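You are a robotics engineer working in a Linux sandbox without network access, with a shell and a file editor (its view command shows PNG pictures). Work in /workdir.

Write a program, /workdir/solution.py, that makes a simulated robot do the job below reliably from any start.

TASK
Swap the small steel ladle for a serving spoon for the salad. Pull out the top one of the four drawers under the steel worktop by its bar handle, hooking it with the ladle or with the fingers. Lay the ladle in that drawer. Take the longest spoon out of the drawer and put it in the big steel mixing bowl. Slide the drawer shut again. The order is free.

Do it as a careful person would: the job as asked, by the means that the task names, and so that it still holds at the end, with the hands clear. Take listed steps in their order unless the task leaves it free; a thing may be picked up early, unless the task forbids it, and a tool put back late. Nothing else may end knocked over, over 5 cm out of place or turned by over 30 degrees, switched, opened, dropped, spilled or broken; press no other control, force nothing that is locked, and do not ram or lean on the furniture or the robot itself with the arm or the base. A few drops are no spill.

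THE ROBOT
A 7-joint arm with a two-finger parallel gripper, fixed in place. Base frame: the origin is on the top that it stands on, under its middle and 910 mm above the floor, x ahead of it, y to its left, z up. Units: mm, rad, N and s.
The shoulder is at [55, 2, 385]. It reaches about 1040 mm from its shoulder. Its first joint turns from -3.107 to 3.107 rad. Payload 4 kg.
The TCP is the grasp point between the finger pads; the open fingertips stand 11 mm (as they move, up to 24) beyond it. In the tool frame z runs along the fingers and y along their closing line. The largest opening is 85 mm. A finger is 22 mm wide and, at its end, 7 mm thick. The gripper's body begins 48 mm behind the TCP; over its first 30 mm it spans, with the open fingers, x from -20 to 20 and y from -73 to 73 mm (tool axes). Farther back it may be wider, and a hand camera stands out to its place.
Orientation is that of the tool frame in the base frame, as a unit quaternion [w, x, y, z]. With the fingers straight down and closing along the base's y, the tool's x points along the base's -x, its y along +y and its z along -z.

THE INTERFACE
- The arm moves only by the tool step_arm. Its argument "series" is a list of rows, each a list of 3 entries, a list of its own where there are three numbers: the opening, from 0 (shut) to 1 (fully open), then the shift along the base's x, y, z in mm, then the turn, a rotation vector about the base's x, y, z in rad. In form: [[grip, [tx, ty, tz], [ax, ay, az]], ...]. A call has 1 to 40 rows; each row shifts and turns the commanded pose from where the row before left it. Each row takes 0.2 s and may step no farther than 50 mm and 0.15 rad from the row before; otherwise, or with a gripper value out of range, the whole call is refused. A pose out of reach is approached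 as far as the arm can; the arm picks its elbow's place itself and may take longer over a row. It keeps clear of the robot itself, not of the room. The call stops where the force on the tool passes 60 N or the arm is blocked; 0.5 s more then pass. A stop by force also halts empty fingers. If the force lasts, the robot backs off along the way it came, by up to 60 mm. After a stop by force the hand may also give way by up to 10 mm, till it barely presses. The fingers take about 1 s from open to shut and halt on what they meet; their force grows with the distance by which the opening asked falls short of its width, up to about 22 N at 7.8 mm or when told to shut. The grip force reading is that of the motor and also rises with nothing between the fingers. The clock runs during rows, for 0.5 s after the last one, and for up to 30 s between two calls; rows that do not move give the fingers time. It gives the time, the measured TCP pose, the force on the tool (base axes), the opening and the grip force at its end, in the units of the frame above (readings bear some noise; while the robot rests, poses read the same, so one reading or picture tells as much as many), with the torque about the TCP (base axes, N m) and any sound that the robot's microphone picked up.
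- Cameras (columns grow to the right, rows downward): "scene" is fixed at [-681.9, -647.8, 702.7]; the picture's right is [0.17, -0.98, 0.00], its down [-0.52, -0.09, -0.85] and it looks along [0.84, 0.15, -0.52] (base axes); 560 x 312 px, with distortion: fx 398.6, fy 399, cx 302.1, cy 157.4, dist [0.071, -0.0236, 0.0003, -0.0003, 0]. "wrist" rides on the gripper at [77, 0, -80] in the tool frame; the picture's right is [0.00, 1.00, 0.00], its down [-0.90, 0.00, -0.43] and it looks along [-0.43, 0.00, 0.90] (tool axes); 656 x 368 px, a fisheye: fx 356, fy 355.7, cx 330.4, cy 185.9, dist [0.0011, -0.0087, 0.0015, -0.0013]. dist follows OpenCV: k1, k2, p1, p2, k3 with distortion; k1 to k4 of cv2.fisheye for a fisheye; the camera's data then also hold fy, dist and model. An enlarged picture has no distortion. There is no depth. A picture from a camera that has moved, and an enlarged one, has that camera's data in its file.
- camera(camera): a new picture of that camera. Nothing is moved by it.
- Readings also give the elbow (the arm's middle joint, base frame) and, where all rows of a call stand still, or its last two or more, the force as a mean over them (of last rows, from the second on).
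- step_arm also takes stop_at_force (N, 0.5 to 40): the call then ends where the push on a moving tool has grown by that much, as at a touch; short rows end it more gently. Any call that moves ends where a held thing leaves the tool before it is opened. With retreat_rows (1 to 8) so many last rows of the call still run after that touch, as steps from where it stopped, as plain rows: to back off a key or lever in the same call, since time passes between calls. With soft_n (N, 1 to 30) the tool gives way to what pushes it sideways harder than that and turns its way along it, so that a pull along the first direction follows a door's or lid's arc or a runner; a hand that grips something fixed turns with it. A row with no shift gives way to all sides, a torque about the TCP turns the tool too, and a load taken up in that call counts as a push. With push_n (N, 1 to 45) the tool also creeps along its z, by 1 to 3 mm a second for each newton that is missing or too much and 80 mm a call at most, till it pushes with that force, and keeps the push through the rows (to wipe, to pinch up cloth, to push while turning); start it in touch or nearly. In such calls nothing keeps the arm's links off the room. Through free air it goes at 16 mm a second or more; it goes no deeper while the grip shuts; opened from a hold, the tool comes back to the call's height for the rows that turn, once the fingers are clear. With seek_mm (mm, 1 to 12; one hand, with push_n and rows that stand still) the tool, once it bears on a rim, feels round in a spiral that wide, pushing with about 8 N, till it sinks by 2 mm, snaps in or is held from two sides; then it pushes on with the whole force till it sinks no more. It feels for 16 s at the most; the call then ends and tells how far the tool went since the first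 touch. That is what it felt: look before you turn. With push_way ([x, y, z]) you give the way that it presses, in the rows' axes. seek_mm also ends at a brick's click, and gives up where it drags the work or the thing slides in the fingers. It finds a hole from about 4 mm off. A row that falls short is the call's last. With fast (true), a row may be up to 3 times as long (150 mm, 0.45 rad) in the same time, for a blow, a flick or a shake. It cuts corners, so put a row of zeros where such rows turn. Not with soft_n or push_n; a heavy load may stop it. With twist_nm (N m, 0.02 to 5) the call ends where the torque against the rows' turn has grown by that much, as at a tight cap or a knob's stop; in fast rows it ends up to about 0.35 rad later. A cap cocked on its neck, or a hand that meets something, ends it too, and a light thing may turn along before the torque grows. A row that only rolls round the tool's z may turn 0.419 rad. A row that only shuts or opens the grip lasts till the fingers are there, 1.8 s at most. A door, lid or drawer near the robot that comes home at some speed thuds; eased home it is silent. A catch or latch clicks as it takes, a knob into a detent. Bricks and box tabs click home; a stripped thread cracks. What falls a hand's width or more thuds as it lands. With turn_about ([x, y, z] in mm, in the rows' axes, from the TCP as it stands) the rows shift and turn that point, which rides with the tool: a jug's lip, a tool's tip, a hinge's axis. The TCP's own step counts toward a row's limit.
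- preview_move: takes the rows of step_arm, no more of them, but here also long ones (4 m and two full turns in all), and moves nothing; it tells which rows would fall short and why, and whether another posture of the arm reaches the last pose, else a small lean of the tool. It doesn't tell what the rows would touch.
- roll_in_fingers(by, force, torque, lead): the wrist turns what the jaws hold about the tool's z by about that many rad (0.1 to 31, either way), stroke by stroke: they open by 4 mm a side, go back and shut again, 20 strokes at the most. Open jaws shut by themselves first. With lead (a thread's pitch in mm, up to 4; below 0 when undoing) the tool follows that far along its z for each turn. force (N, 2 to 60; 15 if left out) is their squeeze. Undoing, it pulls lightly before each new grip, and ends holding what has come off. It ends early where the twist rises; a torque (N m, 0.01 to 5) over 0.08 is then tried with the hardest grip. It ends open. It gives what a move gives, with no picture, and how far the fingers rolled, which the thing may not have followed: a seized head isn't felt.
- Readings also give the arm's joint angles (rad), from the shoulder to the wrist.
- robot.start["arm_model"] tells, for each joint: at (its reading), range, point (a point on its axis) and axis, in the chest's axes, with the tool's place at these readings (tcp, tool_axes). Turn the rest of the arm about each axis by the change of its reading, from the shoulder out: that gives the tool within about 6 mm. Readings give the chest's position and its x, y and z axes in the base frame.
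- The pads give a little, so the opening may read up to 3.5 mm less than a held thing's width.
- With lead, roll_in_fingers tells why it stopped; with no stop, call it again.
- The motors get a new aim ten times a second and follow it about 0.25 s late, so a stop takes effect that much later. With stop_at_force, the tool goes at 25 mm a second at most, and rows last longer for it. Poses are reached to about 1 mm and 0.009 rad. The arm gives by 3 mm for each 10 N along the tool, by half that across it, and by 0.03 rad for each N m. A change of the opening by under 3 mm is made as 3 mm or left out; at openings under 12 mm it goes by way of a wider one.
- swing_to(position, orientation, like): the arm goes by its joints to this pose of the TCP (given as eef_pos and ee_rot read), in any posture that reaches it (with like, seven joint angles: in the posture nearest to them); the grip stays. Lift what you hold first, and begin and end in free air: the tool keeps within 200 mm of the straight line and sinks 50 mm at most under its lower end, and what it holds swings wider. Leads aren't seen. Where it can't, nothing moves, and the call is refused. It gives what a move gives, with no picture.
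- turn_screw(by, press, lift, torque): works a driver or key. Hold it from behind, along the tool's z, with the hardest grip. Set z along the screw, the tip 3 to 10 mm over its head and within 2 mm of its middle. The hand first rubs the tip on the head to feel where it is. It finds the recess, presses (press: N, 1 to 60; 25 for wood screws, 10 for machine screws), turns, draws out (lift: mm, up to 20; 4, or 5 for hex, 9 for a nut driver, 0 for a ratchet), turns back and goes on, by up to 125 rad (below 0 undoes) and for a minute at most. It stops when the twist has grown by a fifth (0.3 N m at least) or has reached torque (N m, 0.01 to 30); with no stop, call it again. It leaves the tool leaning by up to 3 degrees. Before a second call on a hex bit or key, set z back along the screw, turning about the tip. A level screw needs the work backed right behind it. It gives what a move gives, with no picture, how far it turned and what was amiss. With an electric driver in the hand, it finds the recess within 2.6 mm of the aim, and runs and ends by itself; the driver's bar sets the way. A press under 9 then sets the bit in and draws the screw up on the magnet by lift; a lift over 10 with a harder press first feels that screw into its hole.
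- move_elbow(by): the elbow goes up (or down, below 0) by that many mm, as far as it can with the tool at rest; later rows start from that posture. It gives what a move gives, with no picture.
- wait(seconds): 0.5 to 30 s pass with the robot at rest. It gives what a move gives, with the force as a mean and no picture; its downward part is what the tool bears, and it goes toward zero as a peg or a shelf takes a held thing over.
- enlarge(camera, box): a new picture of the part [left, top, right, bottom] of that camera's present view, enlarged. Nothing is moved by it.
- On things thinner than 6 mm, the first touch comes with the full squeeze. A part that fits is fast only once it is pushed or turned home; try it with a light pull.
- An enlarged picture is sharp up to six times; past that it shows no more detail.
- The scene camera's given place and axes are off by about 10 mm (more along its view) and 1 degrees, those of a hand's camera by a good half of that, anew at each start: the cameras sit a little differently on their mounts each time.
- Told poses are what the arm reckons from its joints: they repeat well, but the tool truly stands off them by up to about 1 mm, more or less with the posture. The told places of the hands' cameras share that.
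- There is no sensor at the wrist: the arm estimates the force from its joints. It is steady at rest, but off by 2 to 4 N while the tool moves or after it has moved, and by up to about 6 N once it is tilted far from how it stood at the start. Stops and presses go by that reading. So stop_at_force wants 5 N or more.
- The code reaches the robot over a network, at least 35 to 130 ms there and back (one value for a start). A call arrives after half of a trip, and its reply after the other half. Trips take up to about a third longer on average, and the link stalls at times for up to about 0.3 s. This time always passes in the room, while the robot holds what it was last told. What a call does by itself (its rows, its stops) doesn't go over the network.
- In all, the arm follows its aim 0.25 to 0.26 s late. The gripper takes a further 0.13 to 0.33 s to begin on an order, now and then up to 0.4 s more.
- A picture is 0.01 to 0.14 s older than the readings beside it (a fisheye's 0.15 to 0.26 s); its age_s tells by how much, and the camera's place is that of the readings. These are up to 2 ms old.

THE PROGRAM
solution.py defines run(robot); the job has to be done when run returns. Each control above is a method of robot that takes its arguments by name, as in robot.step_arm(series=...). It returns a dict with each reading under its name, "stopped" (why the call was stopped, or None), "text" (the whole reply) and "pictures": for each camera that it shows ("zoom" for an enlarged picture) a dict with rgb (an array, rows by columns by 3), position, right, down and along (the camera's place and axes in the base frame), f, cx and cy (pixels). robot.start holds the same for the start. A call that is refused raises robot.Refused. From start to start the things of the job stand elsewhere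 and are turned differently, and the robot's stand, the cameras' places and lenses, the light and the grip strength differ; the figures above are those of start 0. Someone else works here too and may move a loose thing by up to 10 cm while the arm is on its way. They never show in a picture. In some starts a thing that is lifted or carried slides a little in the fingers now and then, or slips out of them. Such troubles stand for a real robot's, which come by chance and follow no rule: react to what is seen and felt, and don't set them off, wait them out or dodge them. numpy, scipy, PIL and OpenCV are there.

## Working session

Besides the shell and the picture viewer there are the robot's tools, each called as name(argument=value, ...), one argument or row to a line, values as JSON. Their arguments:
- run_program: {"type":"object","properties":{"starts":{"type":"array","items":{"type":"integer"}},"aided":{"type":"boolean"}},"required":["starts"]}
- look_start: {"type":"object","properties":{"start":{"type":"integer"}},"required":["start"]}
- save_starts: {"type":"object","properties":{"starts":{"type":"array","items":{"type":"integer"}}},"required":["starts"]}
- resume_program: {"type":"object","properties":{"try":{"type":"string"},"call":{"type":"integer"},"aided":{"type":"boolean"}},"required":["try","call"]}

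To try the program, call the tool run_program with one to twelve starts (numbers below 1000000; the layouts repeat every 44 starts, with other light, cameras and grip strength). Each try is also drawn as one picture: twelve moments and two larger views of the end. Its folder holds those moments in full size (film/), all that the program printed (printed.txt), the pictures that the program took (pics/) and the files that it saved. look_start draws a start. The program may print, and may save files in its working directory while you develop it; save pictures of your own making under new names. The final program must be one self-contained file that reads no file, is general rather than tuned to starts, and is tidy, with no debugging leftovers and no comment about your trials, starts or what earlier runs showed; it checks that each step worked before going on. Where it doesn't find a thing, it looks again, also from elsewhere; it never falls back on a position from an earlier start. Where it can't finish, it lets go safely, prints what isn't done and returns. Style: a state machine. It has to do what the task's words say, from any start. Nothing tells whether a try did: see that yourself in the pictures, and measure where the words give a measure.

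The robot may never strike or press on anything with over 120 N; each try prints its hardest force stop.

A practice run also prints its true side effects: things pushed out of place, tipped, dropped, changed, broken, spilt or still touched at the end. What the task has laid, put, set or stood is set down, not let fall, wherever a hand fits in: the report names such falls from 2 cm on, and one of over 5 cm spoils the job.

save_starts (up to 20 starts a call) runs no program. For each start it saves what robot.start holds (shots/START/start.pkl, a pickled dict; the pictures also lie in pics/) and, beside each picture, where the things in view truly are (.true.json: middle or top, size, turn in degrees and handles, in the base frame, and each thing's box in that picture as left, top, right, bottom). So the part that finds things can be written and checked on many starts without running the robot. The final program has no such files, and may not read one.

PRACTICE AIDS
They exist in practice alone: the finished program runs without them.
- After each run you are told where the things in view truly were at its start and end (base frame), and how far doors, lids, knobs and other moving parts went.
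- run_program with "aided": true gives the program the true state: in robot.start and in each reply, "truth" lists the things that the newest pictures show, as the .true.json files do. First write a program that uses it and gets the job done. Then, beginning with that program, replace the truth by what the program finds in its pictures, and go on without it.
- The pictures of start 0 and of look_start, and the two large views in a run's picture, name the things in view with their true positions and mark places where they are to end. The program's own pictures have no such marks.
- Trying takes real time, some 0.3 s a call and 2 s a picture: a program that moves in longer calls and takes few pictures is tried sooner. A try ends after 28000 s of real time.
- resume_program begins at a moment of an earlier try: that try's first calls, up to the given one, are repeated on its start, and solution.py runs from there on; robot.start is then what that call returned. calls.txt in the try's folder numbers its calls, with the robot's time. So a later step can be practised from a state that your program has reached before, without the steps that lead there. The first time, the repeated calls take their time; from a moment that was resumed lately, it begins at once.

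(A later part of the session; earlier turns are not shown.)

```bash
cd /workdir; cat dev/p_job.py
```

```text
# ---------------------------------------------------------------- the job

State = enum.Enum("State", "SURVEY FIND_DRAWER FIND_THINGS UNLATCH DRAW_OUT TAKE_SPOON PUT_SPOON TAKE_LADLE LAY_LADLE "
                           "SHUT_DRAWER WITHDRAW DONE")
MAX_TRIES = 5
# For trouble in a state: the state to try again from, and the state to go on with once the tries are used up.
ON_TROUBLE = {
    State.SURVEY: (State.SURVEY, State.DONE),
    State.FIND_DRAWER: (State.SURVEY, State.DONE),
    State.FIND_THINGS: (State.FIND_THINGS, State.DONE),
    State.UNLATCH: (State.UNLATCH, State.SHUT_DRAWER),
    State.DRAW_OUT: (State.DRAW_OUT, State.SHUT_DRAWER),
    State.TAKE_SPOON: (State.TAKE_SPOON, State.TAKE_LADLE),
    State.PUT_SPOON: (State.TAKE_SPOON, State.TAKE_LADLE),
    State.TAKE_LADLE: (State.TAKE_LADLE, State.SHUT_DRAWER),
    State.LAY_LADLE: (State.TAKE_LADLE, State.SHUT_DRAWER),
    State.SHUT_DRAWER: (State.SHUT_DRAWER, State.WITHDRAW),
    State.WITHDRAW: (State.WITHDRAW, State.DONE),
}


# A place in the counter's frame to look at: from how far, how much slanting into the counter, and with the whole lens?
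View = collections.namedtuple("View", "place distance slant wide", defaults=(0.0, False))


class Job:
    """The state machine. Each state is a method that checks its own result and returns the next state."""

    def __init__(self, robot):
        self.robot = robot
        self.arm = Arm(robot)
        self.room = Room(self.arm)
        self.mount = np.zeros(6)
        self.tries = collections.Counter()
        self.side = None            # on which side of the robot, along the counter, the job lies
        self.floor_map = None
        self.way_back = []          # tool poses that take a held thing back to where it lay
        self.ladle_laid = False
        self.drawer_shut = True

    def run(self):
        state = State.SURVEY
        while state is not State.DONE:
            try:
                state = getattr(self, state.name.lower())()
            except (Trouble, self.robot.Refused) as trouble:
                print(f"{state.name}: {trouble}")
                self.get_clear()
                self.tries[state] += 1
                state = ON_TROUBLE[state][self.tries[state] >= MAX_TRIES]
        undone = [words for words, done in (("the longest spoon is not in the bowl", self.room.spoon_in_bowl),
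                                            ("the ladle is not in the drawer", self.ladle_laid),
                                            ("the drawer is not shut", self.drawer_shut)) if not done]
        print("Not done: " + "; ".join(undone) + "." if undone else "Done.")

    # ------------------------------------------------------------ moving

    def go(self, p, R):
        route = plan_route(self.arm, self.room, p, R, self.arm.held)
        if route is None:
            raise OutOfReach("no way there is clear")
        for pose in route:
            if self.arm.miss(*pose) > 3:
                self.arm.travel(*pose)

    def approach(self, p, R, slow, force=8.0):
        """The last stretch to a pose, slowly and ready for a touch; how far short of it the tool stays."""
        self.arm.line(p + slow, R, step=25)
        self.arm.follow([(p, R)], step=5, stop_at_force=force)
        return float(np.linalg.norm(self.arm.p - p))

    def back_off(self, distance):
        self.arm.line(self.arm.p - distance * self.arm.R[:, 2], step=25)

    def let_go(self, opening):
        """Lets go of the held thing, draws the hand back, and gives where the thing was left."""
        thing, self.arm.held = self.arm.held.carried(self.arm.p, self.arm.R), None
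        self.arm.set_opening(opening)
        self.back_off(110)
        self.arm.set_opening(FULL_OPENING)
        return thing

    def get_clear(self):
        """After trouble: takes a held thing back to where it lay, and draws the empty hand away."""
        arm, failures = self.arm, (Trouble, self.robot.Refused)
        with contextlib.suppress(*failures):
            if arm.held is not None:
                self.go(*self.way_back[0])
                arm.follow(self.way_back[1:-1], step=20)
                self.approach(*self.way_back[-1], 35 * UP)
                self.let_go(PICK_OPENING)
                return
        with contextlib.suppress(*failures):
            if arm.held is not None:
                arm.follow([(arm.p + (FLOOR - arm.p[2]) * UP, arm.R)], step=5, stop_at_force=8)
        arm.held = None
        with contextlib.suppress(*failures):
            if arm.grip == 0 and arm.opening > EMPTY:
                arm.set_opening(HANDLE_OPENING)
            if self.room.frame is not None and arm.p[2] < 200:
                self.back_off(90)
        with contextlib.suppress(*failures):
            if arm.p[2] < 60:
                arm.line(arm.p + 60 * UP)
            arm.set_opening(FULL_OPENING)

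    # ------------------------------------------------------------ looking

    def snap(self, wide):
        """What the hand camera shows once the arm has come to rest: all of it, or its middle square enlarged."""
        self.arm.note(self.robot.wait(seconds=0.5))
        if wide:
            return self.robot.camera(camera="wrist")["pictures"]["wrist"]
        height, width = self.robot.start["pictures"]["wrist"]["rgb"].shape[:2]
        box = [(width - height) // 2, 0, (width + height) // 2, height]
        return self.robot.enlarge(camera="wrist", box=box)["pictures"]["zoom"]

    def picture(self, wide=False):
        return Picture(self.snap(wide), self.mount, self.arm.opening)

    def look(self, views):
        """Pictures of the views that are in reach."""
        pictures, frame = [], self.room.frame
        for view in views:
            pose = plan_view(self.arm, self.room, frame.at(*view.place), view.distance, view.slant * frame.y - UP)
            if pose is not None:
                with contextlib.suppress(OutOfReach):
                    self.go(*pose)
                    pictures.append(self.picture(view.wide))
        return pictures

    def search(self, find, *rounds):
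        """Takes the views of one round after another till find gives something for a round's pictures; else None."""
        found = (find(pictures) for pictures in map(self.look, rounds) if pictures)
        return next((result for result in found if result is not None), None)

    def worktop_views(self):
        """Rounds of views that cover more and more of the worktop."""
        return ([View((x * self.side, 170, 0), 500) for x in (-190, 190)],
                [View((x * self.side, 140, 0), 420, 0.35) for x in (130, -130)],
                [View((x * self.side, 200, 0), 480) for x in (-430, 430)])

    def drawer_views(self):
        """Rounds of views of the open drawer: from above, then slanting in under the worktop."""
        middle = (FRONT_WALL - self.room.pulled + EDGE) / 2
        return ([View((x * self.side, middle, FLOOR), 460) for x in (-110, 110)],
                [View((0, EDGE - 50, FLOOR), 480, 0.6)],
                [View((x * self.side, EDGE, FLOOR), 400, 0.9) for x in (-130, 130)])

    def seek(self, shape, *rounds):
        """A lying utensil: the first that surely shows in these rounds of views, else the likeliest; or None."""
        best = (None, LIKELY)
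        for views in rounds:
            best = highest([best, find_lying(shape, self.look(views), self.room, views[0].place[2])])
            if best[1] > SURE:
                break
        return best[0]

    def seek_bowl(self):
        room = self.room
        rounds = [] if room.bowl is None else [[View(room.frame.local(room.bowl + BOWL_HEIGHT * UP), 400)]]
        bowl = self.search(lambda pictures: find_bowl(pictures, room), *rounds, *self.worktop_views())
        if bowl is None:
            raise Trouble("the mixing bowl is not to be seen")
        room.bowl = bowl

    def seek_spoon_in_bowl(self):
        """Looks into the bowl and notes whether the spoon is in it."""
        def find(pictures):
            room.bowl = next(bowl for bowl in (find_bowl(pictures, room), room.bowl) if bowl is not None)
            return find_in_bowl(pictures[0], room)

        room = self.room
        place = room.frame.local(room.bowl + BOWL_HEIGHT * UP)
        room.spoon_in_bowl = self.search(find, [View(place, 400)], [View(place, 350, 0.3)])
        return room.spoon_in_bowl

    def measure_pull(self):
        """How far the drawer is out. What the arm reckons is finer than a picture, so it stands if the picture agrees."""
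        room = self.room
        views = ((room.pulled, 0.35 if room.pulled < 60 else 0.1), (room.pulled, 0.7), (100, 0.4), (330, 0.2))
        seen = self.search(lambda pictures: find_pull(pictures[0], room.frame),
                           *([View((0, -out, BAR_HEIGHT), 340, slant)] for out, slant in views))
        if seen is None:
            raise Trouble("the drawer's handle is not to be seen")
        if abs(seen - room.pulled) > 7:
            room.pulled = max(seen, 0.0)
        return room.pulled

    # ------------------------------------------------------------ picking up

    def plan_take(self, thing, height, usable):
        """A grasp of a utensil, and the poses that lift it to this height."""
        for p, R in itertools.islice(grasps(self.arm, self.room, thing), 150):
            held = thing.in_tool(p, R)
            lift = usable(held) and plan_lift(self.arm, self.room, held, p, R, height)
            if lift:
                return p, R, lift
        raise Trouble(f"no grasp of the {thing.shape.name} is in reach")

    def take(self, thing, height, usable=lambda held: True):
        """Takes a utensil by its handle, after a last look from right over it, and lifts it to this height."""
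        arm, moved = self.arm, np.inf
        for _ in range(4):
            p, R, lift = self.plan_take(thing, height, usable)
            if moved < 12:
                break
            self.go(*plan_close_view(arm, self.room, p, R))
            seen = find_again(thing, self.picture(), self.room)
            if seen is None:
                raise Trouble(f"the {thing.shape.name} is no longer where it was")
            moved, thing = np.linalg.norm(seen.ends() - thing.ends(), axis=1).max(), seen
        else:
            raise Trouble(f"the {thing.shape.name} does not stay where it is seen")
        self.go(p - HOVER * R[:, 2], R)
        self.close_in(p, R)
        if arm.set_opening(0) > 22:
            raise Trouble(f"the fingers shut on something wider than the {thing.shape.name}'s handle")
        arm.held, self.way_back = thing.in_tool(p, R), lift[::-1] + [(p, R)]
        if not (arm.follow(lift[:1], step=8) and arm.follow(lift[1:], step=25)):
            raise Trouble(f"the {thing.shape.name} does not come free")

    def close_in(self, p, R):
        """Brings the fingers down round a handle; a hand that leans narrows them on the way to keep them off the top."""
        slow = -60 * R[:, 2]
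        for opening in CLOSING_STEPS:
            back = max(lowest_point(p, R, CLOSING_STEPS[-1]) - lowest_point(p, R, opening), 0) / -R[2, 2]
            self.arm.set_opening(opening)
            if self.approach(p - back * R[:, 2], R, slow + back * R[:, 2]) > 6:
                raise Trouble("the fingers met something on their way down")
            if back < 1:
                return
            slow = self.arm.p - p

    # ------------------------------------------------------------ states

    def survey(self):
        """Looks down from high up where the scene camera points, to learn the hand camera's mount and the top's edge."""
        arm, start, room = self.arm, self.robot.start["pictures"], self.room
        scene = start["scene"]
        aim = scene["position"] - scene["along"] * scene["position"][2] / scene["along"][2]
        attempt = self.tries[State.SURVEY] + self.tries[State.FIND_DRAWER]
        bearing = np.arctan2(aim[1], aim[0]) + 0.15 * attempt * (-1) ** attempt
        shots = []
        for out in (heading(bearing + offset) for offset in (-0.3, 0.3, 0.0)):
            pose = camera_pose(arm.shoulder * [1, 1, 0] + 430 * out + 530 * UP, -UP, out)
            (arm.travel if room.frame is None else self.go)(*pose)
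            shots.append(self.snap(wide=True))
        mount = find_mount([Picture(shot, self.mount, None) for shot in shots + [start["wrist"]]])
        eye, p, R = Picture(shots[-1], mount, None).eye, arm.p, arm.R
        for spin in (turn(out, 0.65 * np.sign(arm.joints[0])), turn(UP, 1.5)):
            arm.travel(eye + spin @ (p - eye), spin @ R)
            shots.append(self.snap(wide=True))
        *downwards, aside, spun = (Picture(shot, mount, arm.opening) for shot in shots)
        self.mount = find_turn(downwards[-1], spun, aside, mount)
        for picture in downwards + [spun]:
            picture.set_mount(self.mount)
        room.frame = find_edge(downwards + [spun])
        if room.frame is None:
            raise Trouble("the worktop's edge is not to be seen")
        self.side = np.sign(np.dot(aim, room.frame.x))
        return State.FIND_DRAWER

    def find_drawer(self):
        """Looks along the front under the worktop for the stack of four drawers."""
        room = self.room
        along = self.search(lambda pictures: find_drawers(pictures[0], room.frame),
                            *([View((x * self.side, 0, -160), 430, 1.0, wide=True)] for x in (560, 750, 350)))
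        if along is None:
            raise Trouble("the drawers are not to be seen")
        room.frame = Frame(room.frame.at(along, 0, 0), room.frame.y)
        return State.FIND_THINGS

    def find_things(self):
        """Looks over the worktop, sets the frame right by its edge, and finds the bowl and the ladle."""
        room, pictures = self.room, self.look(self.worktop_views()[0])
        if pictures:
            room.frame = fit_edge(pictures, room.frame)
            room.bowl = find_bowl(pictures, room)
        if room.bowl is None:
            self.seek_bowl()
        ladle, quality = find_lying(LADLE, pictures, room, 0.0)
        room.ladle = ladle if quality > SURE else self.seek(LADLE, *self.worktop_views())
        if room.ladle is None:
            raise Trouble("the ladle is not to be seen")
        return State.UNLATCH

    def unlatch(self):
        """Takes the bar between the fingers and pulls the drawer off its catch, far enough to hook it from above."""
        arm, room = self.arm, self.room
        if self.measure_pull() > UNLATCHED - 15:
            return State.DRAW_OUT
        moves = HandleMoves(arm, room)
        angles = moves.pinch_angles(UNLATCHED)
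        p, R = moves.pinch(*angles, room.pulled)
        self.go(p - 100 * R[:, 2], R)
        arm.set_opening(HANDLE_OPENING)
        if self.approach(p, R, -35 * R[:, 2], force=12) > 6 or not 7 < arm.set_opening(0) < 16:
            raise Trouble("the fingers did not get round the bar")
        self.drawer_shut = False
        off_catch = moves.pinch(*angles, min(room.pulled + 50, UNLATCHED))
        if arm.follow([off_catch], step=3):
            arm.follow([moves.pinch(*angles, UNLATCHED)], step=12, start=off_catch)
        room.pulled += np.dot(p - arm.p, room.frame.y)
        arm.set_opening(HANDLE_OPENING)
        self.back_off(70)
        arm.set_opening(FULL_OPENING)
        if self.measure_pull() < UNLATCHED - 15:
            raise Trouble("the drawer did not follow the hand")
        return State.DRAW_OUT

    def draw_out(self):
        """Hooks the shut fingers behind the bar and draws the drawer out as far as the arm can push it back from."""
        arm, room = self.arm, self.room
        moves = HandleMoves(arm, room)
        goal = moves.longest_pull()
        if self.tries[State.DRAW_OUT] and self.measure_pull() > goal - 25:
            return State.TAKE_SPOON
        p, R = moves.hook(room.pulled, gap=4)
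        arm.set_opening(0)
        self.go(p - 80 * R[:, 2], R)
        if self.approach(p, R, -40 * R[:, 2], force=10) > 6:
            raise Trouble("the fingers did not get behind the bar")
        path = [moves.hook(pulled) for pulled in np.linspace(room.pulled + 15, goal - 20, 5)]
        if arm.follow(path, step=14):
            arm.follow([moves.hook(goal - 3)], step=5, stop_at_force=12, start=path[-1])
        room.pulled += np.dot(p - arm.p, room.frame.y)
        arm.line(arm.p + 2 * room.frame.y)
        self.back_off(110)
        arm.set_opening(FULL_OPENING)
        if self.measure_pull() < goal - 25:
            raise Trouble("the drawer did not come all the way")
        return State.TAKE_SPOON

    def take_spoon(self):
        """Looks where the bowl is by now and that it is empty, then takes the spoon from wherever it lies."""
        arm, room = self.arm, self.room
        if self.seek_spoon_in_bowl():
            return State.TAKE_LADLE
        spoon = self.seek(SPOON, *self.drawer_views(), *self.worktop_views())
        if spoon is None:
            raise Trouble("the longest spoon is not to be seen")
        self.take(spoon, 170, lambda held: plan_lean(arm, room, held))
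        return State.PUT_SPOON

    def put_spoon(self):
        """Leans the spoon in the bowl; looks from over the bowl, and again before letting go, that it has stayed."""
        def stayed():
            return moved < 6 or bowl_shows(self.picture(wide=True), room)

        arm, room, moved = self.arm, self.room, np.inf
        for _ in range(4):
            pose = plan_lean(arm, room, arm.held)
            if pose is None:
                raise Trouble("the bowl is out of reach with this hold of the spoon")
            p, R = pose
            self.go(p + 150 * UP, R)
            if stayed():
                if self.approach(p, R, 110 * UP) < 40 and stayed():
                    break
                arm.line(p + 150 * UP, R, step=15)
            before = room.bowl
            self.seek_bowl()
            moved = np.linalg.norm(room.bowl - before)
        else:
            raise Trouble("the spoon does not go into the bowl")
        room.spoon_in_bowl = self.let_go(30)
        if not self.seek_spoon_in_bowl():
            raise Trouble("the spoon is not to be seen in the bowl")
        return State.TAKE_LADLE

    def take_ladle(self):
        """Maps the free part of the drawer's floor, then takes the ladle from wherever it lies."""
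        room = self.room
        from_above, *slanting = self.drawer_views()
        self.floor_map = self.search(lambda pictures: FloorMap(pictures, room), from_above)
        if self.floor_map is None:
            raise Trouble("the drawer's floor is not to be seen")
        last_seen = View((*room.frame.local(room.ladle.origin)[:2], room.ladle.ground()), 420)
        ladle = self.seek(LADLE, [last_seen], from_above, *self.worktop_views(), *slanting)
        if ladle is None:
            raise Trouble("the ladle is not to be seen")
        room.ladle, self.ladle_laid = ladle, ladle.ground() == FLOOR
        self.take(ladle, 110)
        self.ladle_laid = False
        return State.LAY_LADLE

    def lay_ladle(self):
        p, R = plan_lay(self.arm, self.room, self.arm.held, self.room.ladle.rest()[2], self.floor_map)
        self.go(p + (130 - p[2]) * UP, R)
        self.approach(p, R, 35 * UP)
        ladle = self.let_go(PICK_OPENING)
        if not (find_again(ladle, self.picture(), self.room) or self.seek(LADLE, *self.drawer_views())):
            raise Trouble("the ladle is not to be seen in the drawer")
        self.ladle_laid = True
        return State.SHUT_DRAWER

    def shut_drawer(self):
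        """Pushes on the bar with the shut fingers, and eases the drawer home till its catch clicks."""
        arm, room = self.arm, self.room
        if self.drawer_shut:
            return State.WITHDRAW
        moves, force = HandleMoves(arm, room), min(25 + 8 * self.tries[State.SHUT_DRAWER], 40)
        lean = moves.push_lean(self.measure_pull()) or 0.7
        p, R = moves.push(lean, room.pulled, gap=9)
        arm.set_opening(0)
        self.go(p - 100 * R[:, 2], R)
        if self.approach(p, R, -40 * R[:, 2], force=10) > 6:
            raise Trouble("the fingers did not get in front of the bar")
        path = [moves.push(lean, pulled) for pulled in np.linspace(room.pulled + 9, min(room.pulled + 9, 25), 6)]
        if arm.follow(path, step=14):
            arm.follow([moves.push(lean, -25)], step=4, stop_at_force=force, start=path[-1])
        pressed_home = arm.clicked or force == 40
        room.pulled = max(room.pulled + 7 + np.dot(p - arm.p, room.frame.y), 0.0)
        arm.line(arm.p - 15 * room.frame.y - 80 * arm.R[:, 2], step=25)
        arm.set_opening(FULL_OPENING)
        if self.measure_pull() > SHUT or not pressed_home:
            raise Trouble("the drawer is not home")
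        self.drawer_shut = True
        return State.WITHDRAW

    def withdraw(self):
        """Ends high over the bowl, with a last look that the spoon is still in it."""
        self.seek_spoon_in_bowl()
        return State.DONE


def run(robot):
    Job(robot).run()
```

```bash
cd /workdir; cat dev/lib.py dev/wrap.py dev/truth.py dev/sp.py dev/edit.py; cat dev/fake.py
```

```text
import sys,json,glob,pickle,time,os
for f in('p_motion','p_plan','p_see','truth'): exec(compile(open(f'/workdir/dev/{f}.py').read(),f,'exec'))
sys.path.insert(0,'/workdir/dev')
from vis import load
from mont import mont
def draw(pic,P,im=None,col=(0,255,0),k=1):
    if im is None: im=cv2.resize(pic.data['rgb'][...,::-1],None,fx=k,fy=k,interpolation=cv2.INTER_CUBIC)
    for u,v in zip(*pic.project(P)):
        if abs(u)<5e3 and abs(v)<5e3: cv2.circle(im,(int(round((u+.5)*k-.5)),int(round((v+.5)*k-.5))),1 if k>1 else 0,col,-1)
    return im
def field_image(pic,blur=0):
    f=pic.fields[blur]; h=(np.arctan2(f[...,1],f[...,0])%(2*np.pi))/2/np.pi*180
    return cv2.cvtColor(np.dstack([h,np.full_like(h,200),np.clip(np.linalg.norm(f[...,:2],axis=2),0,1)*255]).astype(np.uint8),cv2.COLOR_HSV2BGR)
def true_frame(T):
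    d=T['top drawer']; a=np.array(d['axis']); a=heading(np.round(np.arctan2(a[1],a[0])/np.radians(5))*np.radians(5)); return Frame(np.array(d['handles'][0])-a*d['now'],-a)
class Rb: pass
def layout(i):
    r=Rb(); r.start=pickle.load(open(f'/workdir/shots/{i}/start.pkl','rb')); arm=Arm(r); T={}
    for c in('scene','wrist'):
        for t in json.load(open(f'/workdir/shots/{i}/pics/000_{c}.true.json'))['things']: T[t['name']]=t
    room=Room(arm); room.frame=true_frame(T)
    room.bowl=np.array(T['steel mixing bowl']['centre'])*[1,1,0]
    l=T['sauce ladle']; room.ladle=true_thing(LADLE,l)
    return arm,room
class Run:
    def __init__(s,r):
        s.dir=sorted(glob.glob(f'/workdir/runs/*{r}'))[-1]; s.name=os.path.basename(s.dir); s.start=int(s.name.split('start')[1])
        d=pickle.load(open(s.dir+'/finds.pkl','rb')); s.finds,s.pics=d['finds'],d['pics']
        s.files=sorted(glob.glob(s.dir+'/pics/*.png'))[2:]; s.mount=s.finds[0]['mount']
        s.arm,s.room=layout(s.start%44); s.F=s.room.frame
    def data(s,i):
        d={k:v for k,v in load(s.files[i]).items() if v is not None}; d['index']=i; return d
    def pic(s,i): return Picture(s.data(i),s.mount,s.pics[i]['opening'])
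    def unpack(s,x):
        k=x[0]
        if k=='pic': return s.pic(x[1])
        if k=='list': return [s.unpack(y) for y in x[1]]
        if k=='room':
            r=Room(s.arm); vars(r).update({a:s.unpack(b) for a,b in x[1].items()}); return r
        if k=='frame': return Frame(x[1],x[2])
        if k=='shape': return dict(ladle=LADLE,spoon=SPOON)[x[1]]
        if k=='thing': return Utensil(dict(ladle=LADLE,spoon=SPOON)[x[1]],x[2],x[3])
        return x[1]
    def args(s,e): return [s.unpack(x) for x in e['args']]
    def show(s,ids,cols=4,scale=.6,out='/workdir/dev/m.png'):
        mont([s.files[i] for i in ids],out,cols,labels=[f"{s.start}:{i} {s.pics[i]['state']}" for i in ids],scale=scale)
    def where(s,t):
        a=heading(np.radians(t['yaw']))@s.F.axes
        return (s.F.local(t['centre']).round().astype(int).tolist(),int(np.degrees(np.arctan2(a[1],a[0]))),t['tilt'],t['foot_top_z'])
def crop(p,th,lab,size=150,k=2.6):
    u,v=p.project(th.at(th.shape.points)); c=int((u.min()+u.max())/2),int((v.min()+v.max())/2); h=int(max(np.ptp(u),np.ptp(v))/2*1.25); k=470/(2*h)
    o=utensil_model(th.shape,4,*np.round(unit(p.eye-th.origin)@th.axes,1))
    im=draw(p,th.at(o.points),k=k); im=cv2.copyMakeBorder(im,500,500,500,500,0); x,y=int(c[0]*k)+500,int(c[1]*k)+500
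    im=im[y-235:y+235,x-235:x+235].copy(); cv2.putText(im,lab,(5,20),0,.6,(0,0,255),2); return im
def floor_pic(R,e):
    A=R.args(e); m=FloorMap(*A); room=A[1]; d=m.distances
    xs,ys=np.meshgrid(np.arange(-254,254,1.1),np.arange(18,-400,-1.1)); P=room.frame.origin+np.dstack([xs,ys,xs*0+FLOOR+4])@room.frame.axes.T
    out=np.zeros(xs.shape+(3,),np.uint8)
    for p in A[0]:
        u,v=p.project(P); im=p.sample(p.data['rgb'][...,::-1].copy(),u,v); ok=(p.sample(unhidden(p,room,FLOOR).fields[0][...,2],u,v)>.5)|(out.sum(2)==0); out[ok]=im[ok]
    g=m.gap(np.dstack([xs,ys])); out[g<=0]=out[g<=0]*.6+[0,0,100]; out[(g>19)&(g<21.5)]=(0,160,0); cv2.putText(out,str(R.start),(5,20),0,.7,(255,0,0),2); return out
def true_mount(R):
    """mount that best fits the truly placed things"""
    f=R.dir+'/mount.npy'
    if os.path.exists(f): return np.load(f)
    obs=[]; seen=set()
    for e in R.finds:
        if 'T' not in e: continue
        T=e['T']; ids=lambda a:[a[1]] if a[0]=='pic' else [x[1] for x in a[1]]
        if e['name']=='find_pull':
            c=np.array([[0,-T['top drawer']['now'],BAR_HEIGHT]]); obs+=[(R.pic(i),lambda p,s,c=c:rate_bar([p],R.F,c,s)[0]) for i in ids(e['args'][0])[:1]]
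        if e['name']=='find_bowl' and e['state']!='put_spoon':
            c=np.array(T['steel mixing bowl']['centre'])*[1,1,0]; obs+=[(R.pic(i),lambda p,s,c=c:match([p],bowl_model,c,np.eye(3),s)[0]@[.5,.3,.2]) for i in ids(e['args'][0])[-1:]]
        if e['name']=='find_lying' and len(obs)<14 and first(R.unpack(e['true'])) is not None:
            th=first(R.unpack(e['true']))
            if abs(th.rest()[2])<.1: obs+=[(R.pic(i),lambda p,s,th=th:rate_utensil(p,th,s)[0]) for i in ids(e['args'][1])]
        if e['name']=='find_edge': obs+=[(R.pic(i),lambda p,s:.5*rate_edge([p],R.F,0.,s)[0,0]) for i in ids(e['args'][0])]
    fp=Picture(R.data(0),R.mount,None); obs.append((fp,lambda p,s:2*match([p],finger_model,p.p,p.R,s/6)[0,0]))
    def score(m,s):
        for p,_ in obs: p.set_mount(m)
        return np.mean([f(p,s) for p,f in obs])
    m=R.finds[3]['mount']
    for s in(4,2,1,1): m,q=climb(lambda m:score(m,s),m,s*np.array([.4,.4,.7,.003,.003,.003]))
    np.save(f,m); return m
def first(x): return x[0] if isinstance(x,(list,tuple)) else x

# ---- dev wrapper
import json as _json, pickle as _pickle, time as _time, sys as _sys
class W: T={}; npic=0; job=None; finds=[]; pics=[]; state=''; log=None; fake=False
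def _truth_frame():
    d=W.T['top drawer']; a=np.array(d['axis']); a=heading(np.round(np.arctan2(a[1],a[0])/np.radians(5))*np.radians(5)); return Frame(np.array(d['handles'][0])-a*d['now'],-a)
def _lying(shape,z):
    t=W.T.get({'spoon':'serving spoon','ladle':'sauce ladle'}[shape.name])
    th=t and true_thing(shape,t)
    return th if th and abs(th.rest()[0][2]-z)<5 else None
class TrueMap:
    def __init__(s,pictures,room):
        s.x0,s.y0=-260,-460; g=np.zeros((250,260),np.uint8); F=room.frame
        cv2.rectangle(g,(3,int((74-room.pulled-s.y0)/2)),(257,int((18-s.y0)/2)),1,-1)
        for t in W.T.values():
            if 'size' in t and 'centre' in t and -160<t['centre'][2]<-100:
                a=heading(np.radians(t['yaw'])); b=np.cross(UP,a); c=np.array(t['centre'])
                P=F.local([c+a*i*t['size'][0]/2+b*j*t['size'][1]/2 for i,j in((1,1),(1,-1),(-1,-1),(-1,1))])[:,:2]
                cv2.fillPoly(g,[np.round((P-[s.x0,s.y0])/2).astype(np.int32)],0)
        s.d=cv2.distanceTransform(g,cv2.DIST_L2,5)*2
    def gap(s,P):
        i=np.clip(np.round((P-[s.x0,s.y0])/2).astype(int),0,[259,249]); return s.d[i[...,1],i[...,0]]
def _edge(pictures):
    F=_truth_frame(); return Frame(F.at(F.local([0,0,0])[0],0,0),F.y)
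def _inbowl(pictures,room):
    t=W.T.get('serving spoon')
    if t is None or t['centre'][2]<20 or np.hypot(*(np.array(t['centre'])-room.bowl)[:2])>125: return None
    way=heading(np.radians(t['yaw'])); lean=np.radians(t['tilt']); A=axes_from(UP*np.cos(lean)+way*np.sin(lean),way)
    return Utensil(SPOON,np.array(t['centre'])-10*A[:,2],A)
def _q(t): return t,float(t is not None)
TRUE=dict(find_edge=_edge,
  find_drawers=lambda picture,frame: frame.local(_truth_frame().at(0,0,-113))[0],
  fit_edge=lambda pictures,frame: _truth_frame(),
  find_pull=lambda pictures,frame: W.job.room.pulled if W.fake else W.T['top drawer']['now'],
  find_bowl=lambda pictures,room,near=False: np.array(W.T['steel mixing bowl']['centre'])*[1,1,0],
  find_lying=lambda shape,pictures,room,z,expected=None: _q(expected if W.fake and expected else _lying(shape,z)),
  find_in_bowl=lambda pictures,room: room.spoon_in_bowl if W.fake else _inbowl(pictures,room),
  bowl_shows=lambda picture,room: bool(np.linalg.norm(np.array(W.T['steel mixing bowl']['centre'][:2])-room.bowl[:2])<10),
  FloorMap=TrueMap)
def _differ(a,b):
    if a is None or b is None: return 0. if a is b else 999.
    if isinstance(a,tuple): return _differ(a[0] if a[1]>(LIKELY if b[0] else SURE) else None,b[0])
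    if isinstance(a,Frame): return max(abs(np.dot(a.at(x,0,0)-b.origin,b.y)) for x in(-700,0,700))
    if isinstance(a,Utensil): return float(np.linalg.norm(np.subtract(a.ends(),b.ends()),axis=1).max())
    if hasattr(a,'gap'): return 0.
    if isinstance(b,bool): return float(bool(a)!=b)
    return float(np.linalg.norm(np.subtract(a,b)))
def _pack(x):
    if isinstance(x,Picture): return ('pic',x.data['index'])
    if isinstance(x,(list,tuple)): return ('list',[_pack(y) for y in x])
    if isinstance(x,Room): return ('room',{k:_pack(v) for k,v in vars(x).items() if k!='arm'})
    if isinstance(x,Frame): return ('frame',x.origin,x.y)
    if isinstance(x,Shape): return ('shape',x.name)
    if isinstance(x,Utensil): return ('thing',x.shape.name,x.origin,x.axes)
    if hasattr(x,'gap'): return ('val',None)
    return ('val',x)
LIMIT=dict(find_edge=12,find_drawers=6,fit_edge=5,find_pull=6,find_bowl=6,find_lying=10,find_in_bowl=30,FloorMap=1,bowl_shows=.5)
def _wrap(name):
    real=globals().get(name)
    def f(*a,**k):
        e=dict(name=name,state=W.state,args=[_pack(x) for x in a],kw=k,mount=None if W.fake else W.job.mount.copy())
        got=true=None; t0=_time.time()
        if MODE!='truth': got=real(*a,**k); e['got']=_pack(got)
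        e['time']=_time.time()-t0; e['notes']=list(NOTES); NOTES.clear()
        if W.T:
            true=TRUE[name](*a,**k); e['true']=_pack(true); e['T']=dict(W.T)
        W.finds.append(e)
        if MODE=='truth': return true
        if W.T:
            d=_differ(got,true)
            if d>LIMIT[name]:
                print('?',W.state,name,len(W.finds)-1,'none' if got is None else round(d),np.round(e['notes'][-1],2) if e['notes'] else '')
        return got
    globals()[name]=f
for _n in TRUE: _wrap(_n)
class Spy:
    def __init__(s,robot):
        s._r=robot; s.start=robot.start; s.Refused=robot.Refused; s._f=open('spy.txt','w'); s._n=0
        W.T={t['name']:t for t in robot.start.get('truth',[])}
    def __getattr__(s,name):
        fn=getattr(s._r,name)
        def call(**kw):
            s._n+=1
            a={k:v for k,v in kw.items() if k!='series'}
            if 'series' in kw: a['n']=len(kw['series']); a['d']=np.round(np.sum([r[1] for r in kw['series']],0)).tolist(); a['g']=round(kw['series'][-1][0],2)
            a={k:(np.round(v,2).tolist() if isinstance(v,list) else v) for k,v in a.items()}
            try: o=fn(**kw)
            except Exception as e:
                s._f.write(f'{s._n} {W.state} {name} {a} REFUSED {e}\n'); s._f.flush(); raise
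            W.T.update({t['name']:t for t in o.get('truth',[])})
            for d in (o.get('pictures') or {}).values():
                d['index']=len(W.pics); W.pics.append(dict(state=W.state,opening=W.job.arm.opening,call=s._n,held=_pack(W.job.arm.held),T=dict(W.T),caller=[_sys._getframe(i).f_code.co_name for i in range(2,5)]))
            extra=[l for l in o['text'].split('\n') if l.split(':')[0] not in('clock','eef_pos','ee_rot','ft_force','ft_torque','opening','finger_force','joint angles','elbow','chest position','chest axes',"joints allow a turn about the tool's z of")]
            if 'eef_pos' in o: s._f.write(f"{s._n} {W.state} {name} {a} -> t{o['clock']} {o['eef_pos']} F{o['ft_force']} o{o['opening']} q{np.round(o['joint angles'],2).tolist()} {extra}\n")
            else: s._f.write(f'{s._n} {W.state} {name} {a} pic {len(W.pics)-1}\n')
            s._f.flush(); return o
        return call
def _tag(name):
    m=getattr(Job,name)
    def f(self):
        W.state=name; return m(self)
    setattr(Job,name,f)
for _s in State:
    if _s is not State.DONE: _tag(_s.name.lower())
def run(robot):
    try:
        W.job=Job(Spy(robot)); W.job.run()
    except Exception as e:
        import traceback; print('CRASH',repr(e),[f'{f.name}:{f.lineno}' for f in traceback.extract_tb(e.__traceback__)][-5:])
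    _pickle.dump(dict(finds=W.finds,pics=W.pics),open('finds.pkl','wb'))

def true_thing(shape,t):
    """best guess of the 6-dof pose from a truth entry"""
    yaw,tilt=np.radians(t['yaw']),np.radians(t['tilt']); c=np.array([0,0,29.7 if shape is LADLE else 10.7]); opts=[]
    ground=FLOOR if t['centre'][2]<-80 else 0.
    for s in(1,-1):
        th=Utensil.lying(shape,np.array([0,0,ground]),yaw,s*tilt); th.origin=th.origin+(np.array(t['centre'])-th.at(c))*[1,1,0]
        h=t.get('handles'); opts.append((np.linalg.norm((th.at([-38,0,19])-h[0])[:2]) if h and shape is LADLE else 0,th))
    th=min(opts,key=lambda o:o[0])[1]
    return th if abs(th.at(c)[2]-t['centre'][2])<12 else None
"""sp.py run state [from to]: compact call log"""
import sys,re,glob
d=sorted(glob.glob(f'/workdir/runs/*{sys.argv[1]}'))[-1]; L=[l for l in open(d+'/spy.txt') if sys.argv[2] in l.split()[1]]
a,b=(int(x) for x in (sys.argv[3:5] or (0,9999)))
for l in L:
    if not a<=int(l.split()[0])<=b or ' wait ' in l: continue
    l=re.sub(r"'mean force: \[[^\]]*\]',? ?",'',l); l=l.replace('step_arm ','').replace("'",'').replace('.0,',',').replace('.0]',']').replace(', ',',').replace(': ','=').replace('stop_at_force','saf')
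    l=re.sub(r'the force on the tool changed.*got','touch',l); l=re.sub(r'\{camera=wrist.*\} ','',l)
    if len(sys.argv)<6: l=re.sub(r' q\[[^\]]*\]','',l)
    p=l.split(' ',2); print(p[0],p[2].strip()[:230].replace(' []',''))
import re
def sub(path,old,new,count=1):
    s=open(path).read(); assert s.count(old)>=1,(path,old[:60]); open(path,'w').write(s.replace(old,new) if count==0 else s.replace(old,new,count))
def repl_def(path,name,new,indent=''):
    """replace a top-level def/class (or a method with indent) by new text"""
    s=open(path).read()
    m=re.search(rf'^({indent}@[^\n]*\n)*{indent}(def|class) {name}\b.*?(?=^\n{{{2 if not indent else 1},}}{indent}\S|^\n\n\S|\Z)',s,re.S|re.M); assert m,name
    new=new.strip('\n')+'\n' if new.strip() else ''
    rest=s[m.end():]
    if not new: rest=rest.lstrip('\n')
    open(path,'w').write(s[:m.start()]+new+rest)
S,P,J,M=(f'/workdir/dev/p_{n}.py' for n in('see','plan','job','motion'))
import sys,json,pickle,time,os
MODE='truth'
for f in('p_motion','p_plan','p_see','p_job','truth','wrap'): exec(compile(open(f'/workdir/dev/{f}.py').read(),f,'exec'))
W.fake=True
class Dummy(Picture):
    def __init__(s,data,mount,opening): s.data=dict(index=0); s.eye=W.job.arm.p+W.job.arm.R@CAMERA_PLACE
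    def set_mount(s,m): pass
Picture=Dummy; find_mount=lambda p:np.zeros(6); find_turn=lambda a,b,c,m:m
Job.snap=lambda s,wide: None
class Fake:
    class Refused(Exception): pass
    def __init__(s,i):
        s.start=pickle.load(open(f'/workdir/shots/{i}/start.pkl','rb')); s.r=dict(s.start); s.rows=0; s.low=99; s.notes=[]
    def step_arm(s,series,stop_at_force=None):
        a=W.job.arm; p,R=a.p.copy(),a.R.copy(); s.rows+=len(series)
        for g,t,w in series:
            assert np.linalg.norm(t)<=50 and np.linalg.norm(w)<=.15
            p=p+t; R=Rotation.from_rotvec(w).as_matrix()@R
            if a.posture(p,R,0) is None and W.state not in s.notes: s.notes.append(W.state)
        q=a.posture(p,R,0); x,y,z,w=Rotation.from_matrix(R).as_quat()
        o=g*85 if g>0 else (11 if W.state in('unlatch','take_spoon','put_spoon','take_ladle','lay_ladle') else 0)
        s.r.update({'eef_pos':p,'ee_rot':[w,x,y,z],'opening':o,'stopped':None,'text':'heard: click','joint angles':a.joints if q is None else q}); return s.r
    def swing_to(s,**k): s.notes.append('swing'); return s.r
def trial(i,X,Y,yaw):
    r=Fake(i); W.T={}; W.finds=[]
    for c in('scene','wrist'):
        for t in json.load(open(f'/workdir/shots/{i}/pics/000_{c}.true.json'))['things']: W.T[t['name']]=t
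    F=_truth_frame(); W.job=J=Job(r)
    def lying(shape,pictures,room,z,expected=None):
        if expected: return expected
        if shape is SPOON: return Utensil.lying(SPOON,F.at(X,Y-room.pulled,FLOOR),np.arctan2(F.x[1],F.x[0])+np.radians(yaw)) if z<0 else None
        return _lying(shape,z)
    TRUE['find_lying']=lambda *a:_q(lying(*a)); t=time.time(); print(i,end=' ')
    import io; b=io.StringIO()
    with contextlib.redirect_stdout(b): J.run()
    print(list(dict.fromkeys(b.getvalue().strip().split('\n'))),r.notes,r.rows,round(time.time()-t),flush=True)
if __name__=='__main__':
    known={0:(-100,101,172),24:(-23,393,180),7:(46,355,90),30:(216,293,90),37:(46,343,90),28:(98,222,90),22:(135,222,90),1:(-34,497,-170),2:(46,159,0)}
    for i in eval(sys.argv[1]): trial(i,*known.get(i,(46,293,90)))
```

```bash
cd /workdir; ls runs | tail -14; cat runs/022_start117/printed.txt; python dev/sp.py 022_start117 _spoon | cut -c1-200 | head -70
```

```text
021_start98
021_start99
022_start107
022_start108
022_start109
022_start114
022_start115
022_start117
022_start119
022_start120
022_start121
022_start122
022_start123
022_start124
? take_spoon find_lying 13 999 [14.    0.37  0.  ]
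TAKE_SPOON: the spoon is no longer where it was
? put_spoon bowl_shows 20 1 0.44
PUT_SPOON: the arm fell short of its aim
TAKE_SPOON: no grasp of the spoon is in reach
TAKE_SPOON: no grasp of the spoon is in reach
TAKE_SPOON: no grasp of the spoon is in reach
TAKE_SPOON: no grasp of the spoon is in reach
Not done: the longest spoon is not in the bowl.
55 {n=22,d=[-153,590,295],g=1.0} -> t127.7 [473.8,35.5,424.2] F[-1.4,-0.9,1.1] o84.8
57 enlarge pic 11
58 {n=6,d=[1,-53,-55],g=1.0} -> t133.3 [474.4,-17.9,369.3] F[0.5,-0.5,0.9] o84.8
60 enlarge pic 12
61 {n=14,d=[67,-233,-160],g=1.0} -> t141.1 [541.8,-250.6,209.4] F[-1.3,0.8,-1.3] o84.8
63 enlarge pic 13
64 {n=8,d=[213,-1,0],g=1.0} -> t144.7 [754.4,-250.8,209.7] F[-1.2,1.4,-0.1] o84.8
66 enlarge pic 14
67 {n=27,d=[50,93,-216],g=1.0} -> t155.5 [804.9,-157.5,-6.7] F[-1.2,1.1,0.7] o84.8
68 swing_to {position=[804.07,-157.67,-6.41],orientation=[0.18,0.72,0.65,0.16],like=[-0.23,1.29,0,1.11,-0.23,0.26,1.9]} -> t159.2 [804.3,-157,-6.7] F[0,-0.6,1.9] o84.8
70 enlarge pic 15
71 {n=6,d=[-42,5,79],g=1.0} -> t164.1 [762,-153,73.3] F[-0.8,0.3,1.8] o84.8
72 {n=1,d=[0,0,0],g=1.0} -> t164.8 [762,-153,73.1] F[-0.9,0.3,1.5] o84.8
73 {n=14,d=[-247,144,352],g=1.0} -> t168.3 [514.6,-9,424.8] F[-0.9,-0.7,-0.5] o84.8
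75 enlarge pic 16
76 {n=6,d=[-19,-64,-73],g=1.0} -> t174.2 [495,-72.9,352.4] F[-0.3,-3,1.3] o84.8
78 enlarge pic 17
79 {n=10,d=[13,-262,-143],g=1.0} -> t180.7 [508,-335.6,209.4] F[-0.6,0,0.3] o84.8
81 enlarge pic 18
82 {n=8,d=[213,7,0],g=1.0} -> t184.3 [721.6,-328.6,209.8] F[-0.9,-1.5,0.8] o84.8
84 enlarge pic 19
85 {n=22,d=[73,76,-216],g=1.0} -> t194.3 [794.6,-252.4,-5.9] F[-1,0.8,-0.1] o84.8
87 enlarge pic 20
88 {n=30,d=[5,41,-1],g=1.0} -> t203.0 [800.6,-210.1,-6.5] F[-1.7,-0.5,1.8] o84.8
89 {n=1,d=[0,0,0],g=0.42} -> t204.6 [800.6,-210,-6.6] F[-1.6,-0.6,1.7] o36.0
90 {n=5,d=[32,-5,-62],g=0.42} -> t206.2 [831.8,-215.4,-68.3] F[-1.9,0,1] o36.0
91 {saf=8,n=14,d=[28,-2,-51],g=0.42} -> t209.5 [860.1,-217.6,-117.7] F[-0.7,-1.6,1.9] o36.0
92 {n=1,d=[0,0,0],g=0.32} -> t210.7 [860.1,-217.6,-117.6] F[-0.8,-1.6,1.9] o27.1
93 {n=3,d=[0,0,-0],g=0.32} -> t211.8 [860.1,-217.6,-117.6] F[-0.8,-1.5,1.8] o27.1
94 {saf=8,n=3,d=[0,0,-2],g=0.32} -> t213.0 [860.7,-217.8,-119.7] F[-1.6,-0.3,4.4] o26.7
95 {n=1,d=[0,0,0],g=0.24} -> t214.1 [860.4,-217.7,-121.1] F[-2.2,-0.6,1.9] o20.1
96 {n=3,d=[0,-0,1],g=0.24} -> t215.3 [860.8,-218.1,-119.2] F[-1.5,-1.2,1.2] o20.1
97 {saf=8,n=3,d=[-0,0,-2],g=0.24} -> t216.5 [860,-217.3,-120.9] F[0.4,-1,-1.3] o20.1
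98 {n=1,d=[0,0,0],g=0.0} -> t217.8 [862,-218,-117.7] F[-1.8,-0.4,6.2] o3.3
99 {n=6,d=[-1,0,32],g=0.0} -> t219.6 [859.1,-216.9,-89.4] F[-0.8,0.5,-1] o3.3
100 {n=15,d=[2,-41,259],g=0.0} -> t223.2 [861.2,-257.7,170] F[-1.2,-1.5,0.6] o3.3
101 {n=22,d=[-313,302,63],g=0.0} -> t227.8 [574.3,13.1,228.9] F[-1.2,2.2,-1.6] o3.3 [the forearm leant on something,up to 61 N,hardest press of base,trunk or arm so far=55 N,stops so far=1,stopped in 
102 swing_to {position=[548.37,44.47,232.58],orientation=[0.23,0.92,-0.08,0.32],like=[0.54,0.6,0,2.1,1.45,0.76,-1.98]} -> t232.0 [480.3,-40.4,182.5] F[-0.7,0.9,1] o3.3 [the forearm leant on something,
103 {n=5,d=[68,85,50],g=0.0} -> t233.6 [547.7,43.9,233] F[-2.7,0.3,-0.4] o3.3 [the forearm leant on something,up to 10 N,hardest press of base,trunk or arm so far=79 N,stops so far=2]
105 camera pic 21
106 {n=4,d=[1,1,-40],g=0.0} -> t236.0 [551.2,48.6,209] F[-1.6,1.1,2.5] o3.3 [the forearm leant on something,up to 137 N,hardest press of base,trunk or arm so far=134 N,stops so far=3,stopped in row 3=
107 {n=3,d=[-3,-4,-16],g=0.0} -> t237.0 [552.4,54.3,204.5] F[-2.1,0.2,0.3] o3.3 [the forearm leant on something,up to 119 N,hardest press of base,trunk or arm so far=134 N,stops so far=4,stopped in ro
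108 {n=20,d=[308,-312,-4],g=0.0} -> t241.9 [859.5,-259.2,199] F[-1,0.3,-0.2] o3.3 [the forearm leant on something,up to 61 N,hardest press of base,trunk or arm so far=134 N,stops so far=4]
109 {n=4,d=[1,2,-29],g=0.0} -> t243.3 [861.2,-257.5,170.3] F[-1.3,0.3,-0.3] o3.3 [hardest press of base,trunk or arm so far=134 N,stops so far=4]
110 {n=17,d=[-0,40,-256],g=0.0} -> t247.2 [860.9,-217.7,-86.4] F[-0.2,-0.2,0.3] o3.3 [hardest press of base,trunk or arm so far=134 N,stops so far=4]
111 {n=3,d=[-0,0,0],g=0.0} -> t248.4 [861.1,-217.7,-86] F[-0.2,0,0.1] o3.3 [hardest press of base,trunk or arm so far=134 N,stops so far=4]
112 {saf=8,n=10,d=[-0,0,-35],g=0.0} -> t251.0 [863,-217.7,-117.7] F[-0.7,1,4.5] o3.3 [hardest press of base,trunk or arm so far=134 N,stops so far=4]
113 {n=1,d=[0,0,0],g=0.42} -> t252.8 [863,-217.8,-117.6] F[-1.1,-0.8,1.2] o36.0 [hardest press of base,trunk or arm so far=134 N,stops so far=4]
114 {n=7,d=[-52,5,97],g=0.42} -> t254.7 [808.2,-212.3,-24.8] F[-0.6,0.3,-0.5] o36.0 [hardest press of base,trunk or arm so far=134 N,stops so far=4]
115 {n=1,d=[0,0,0],g=1.0} -> t256.3 [808.5,-212,-25.1] F[-0.5,0.7,2.1] o84.8 [hardest press of base,trunk or arm so far=134 N,stops so far=4]
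116 {n=17,d=[-309,207,450],g=1.0} -> t260.3 [500,-4.4,425.3] F[1.1,-0.5,-0.6] o84.8 [hardest press of base,trunk or arm so far=134 N,stops so far=4]
118 enlarge pic 22
119 {n=9,d=[-25,-44,-66],g=1.0} -> t266.5 [474.5,-49.4,359.9] F[0.7,-1.1,0.8] o84.8 [hardest press of base,trunk or arm so far=134 N,stops so far=4]
121 enlarge pic 23
122 {n=10,d=[23,-273,-150],g=1.0} -> t272.8 [497.7,-322.1,209.3] F[-0.4,-0.1,0.7] o84.8 [hardest press of base,trunk or arm so far=134 N,stops so far=4]
124 enlarge pic 24
125 {n=8,d=[224,-7,1],g=1.0} -> t276.5 [722.1,-328.7,209.7] F[-1.5,-0.9,2.2] o84.8 [hardest press of base,trunk or arm so far=134 N,stops so far=4]
127 enlarge pic 25
128 {n=1,d=[0,0,0],g=1.0} -> t285.0 [722,-328.7,209.9] F[-1.5,-1,2] o84.8 [hardest press of base,trunk or arm so far=134 N,stops so far=4]
129 {n=14,d=[-245,326,215],g=1.0} -> t288.5 [476.8,-2.4,424.6] F[-1.1,-1.3,-0.5] o84.8 [hardest press of base,trunk or arm so far=134 N,stops so far=4]
131 enlarge pic 26
132 {n=7,d=[-11,-54,-65],g=1.0} -> t293.8 [466,-56.3,359.8] F[-0.9,-0.9,1.1] o84.8 [hardest press of base,trunk or arm so far=134 N,stops so far=4]
134 enlarge pic 27
135 {n=10,d=[31,-266,-150],g=1.0} -> t299.9 [497.3,-321.4,209.3] F[-1.9,-0.8,1.6] o84.8 [hardest press of base,trunk or arm so far=134 N,stops so far=4]
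137 enlarge pic 28
138 {n=8,d=[224,-7,0],g=1.0} -> t303.5 [720.9,-329.4,209.4] F[-0.7,0.2,-0.1] o84.8 [hardest press of base,trunk or arm so far=134 N,stops so far=4]
140 enlarge pic 29
141 {n=1,d=[0,0,0],g=1.0} -> t311.6 [720.8,-329.2,209.2] F[-0.6,0,0.3] o84.8 [hardest press of base,trunk or arm so far=134 N,stops so far=4]
142 {n=14,d=[-244,326,216],g=1.0} -> t315.1 [477.3,-2.6,425.5] F[-0.2,-1.1,0] o84.8 [hardest press of base,trunk or arm so far=134 N,stops so far=4]
144 enlarge pic 30
```

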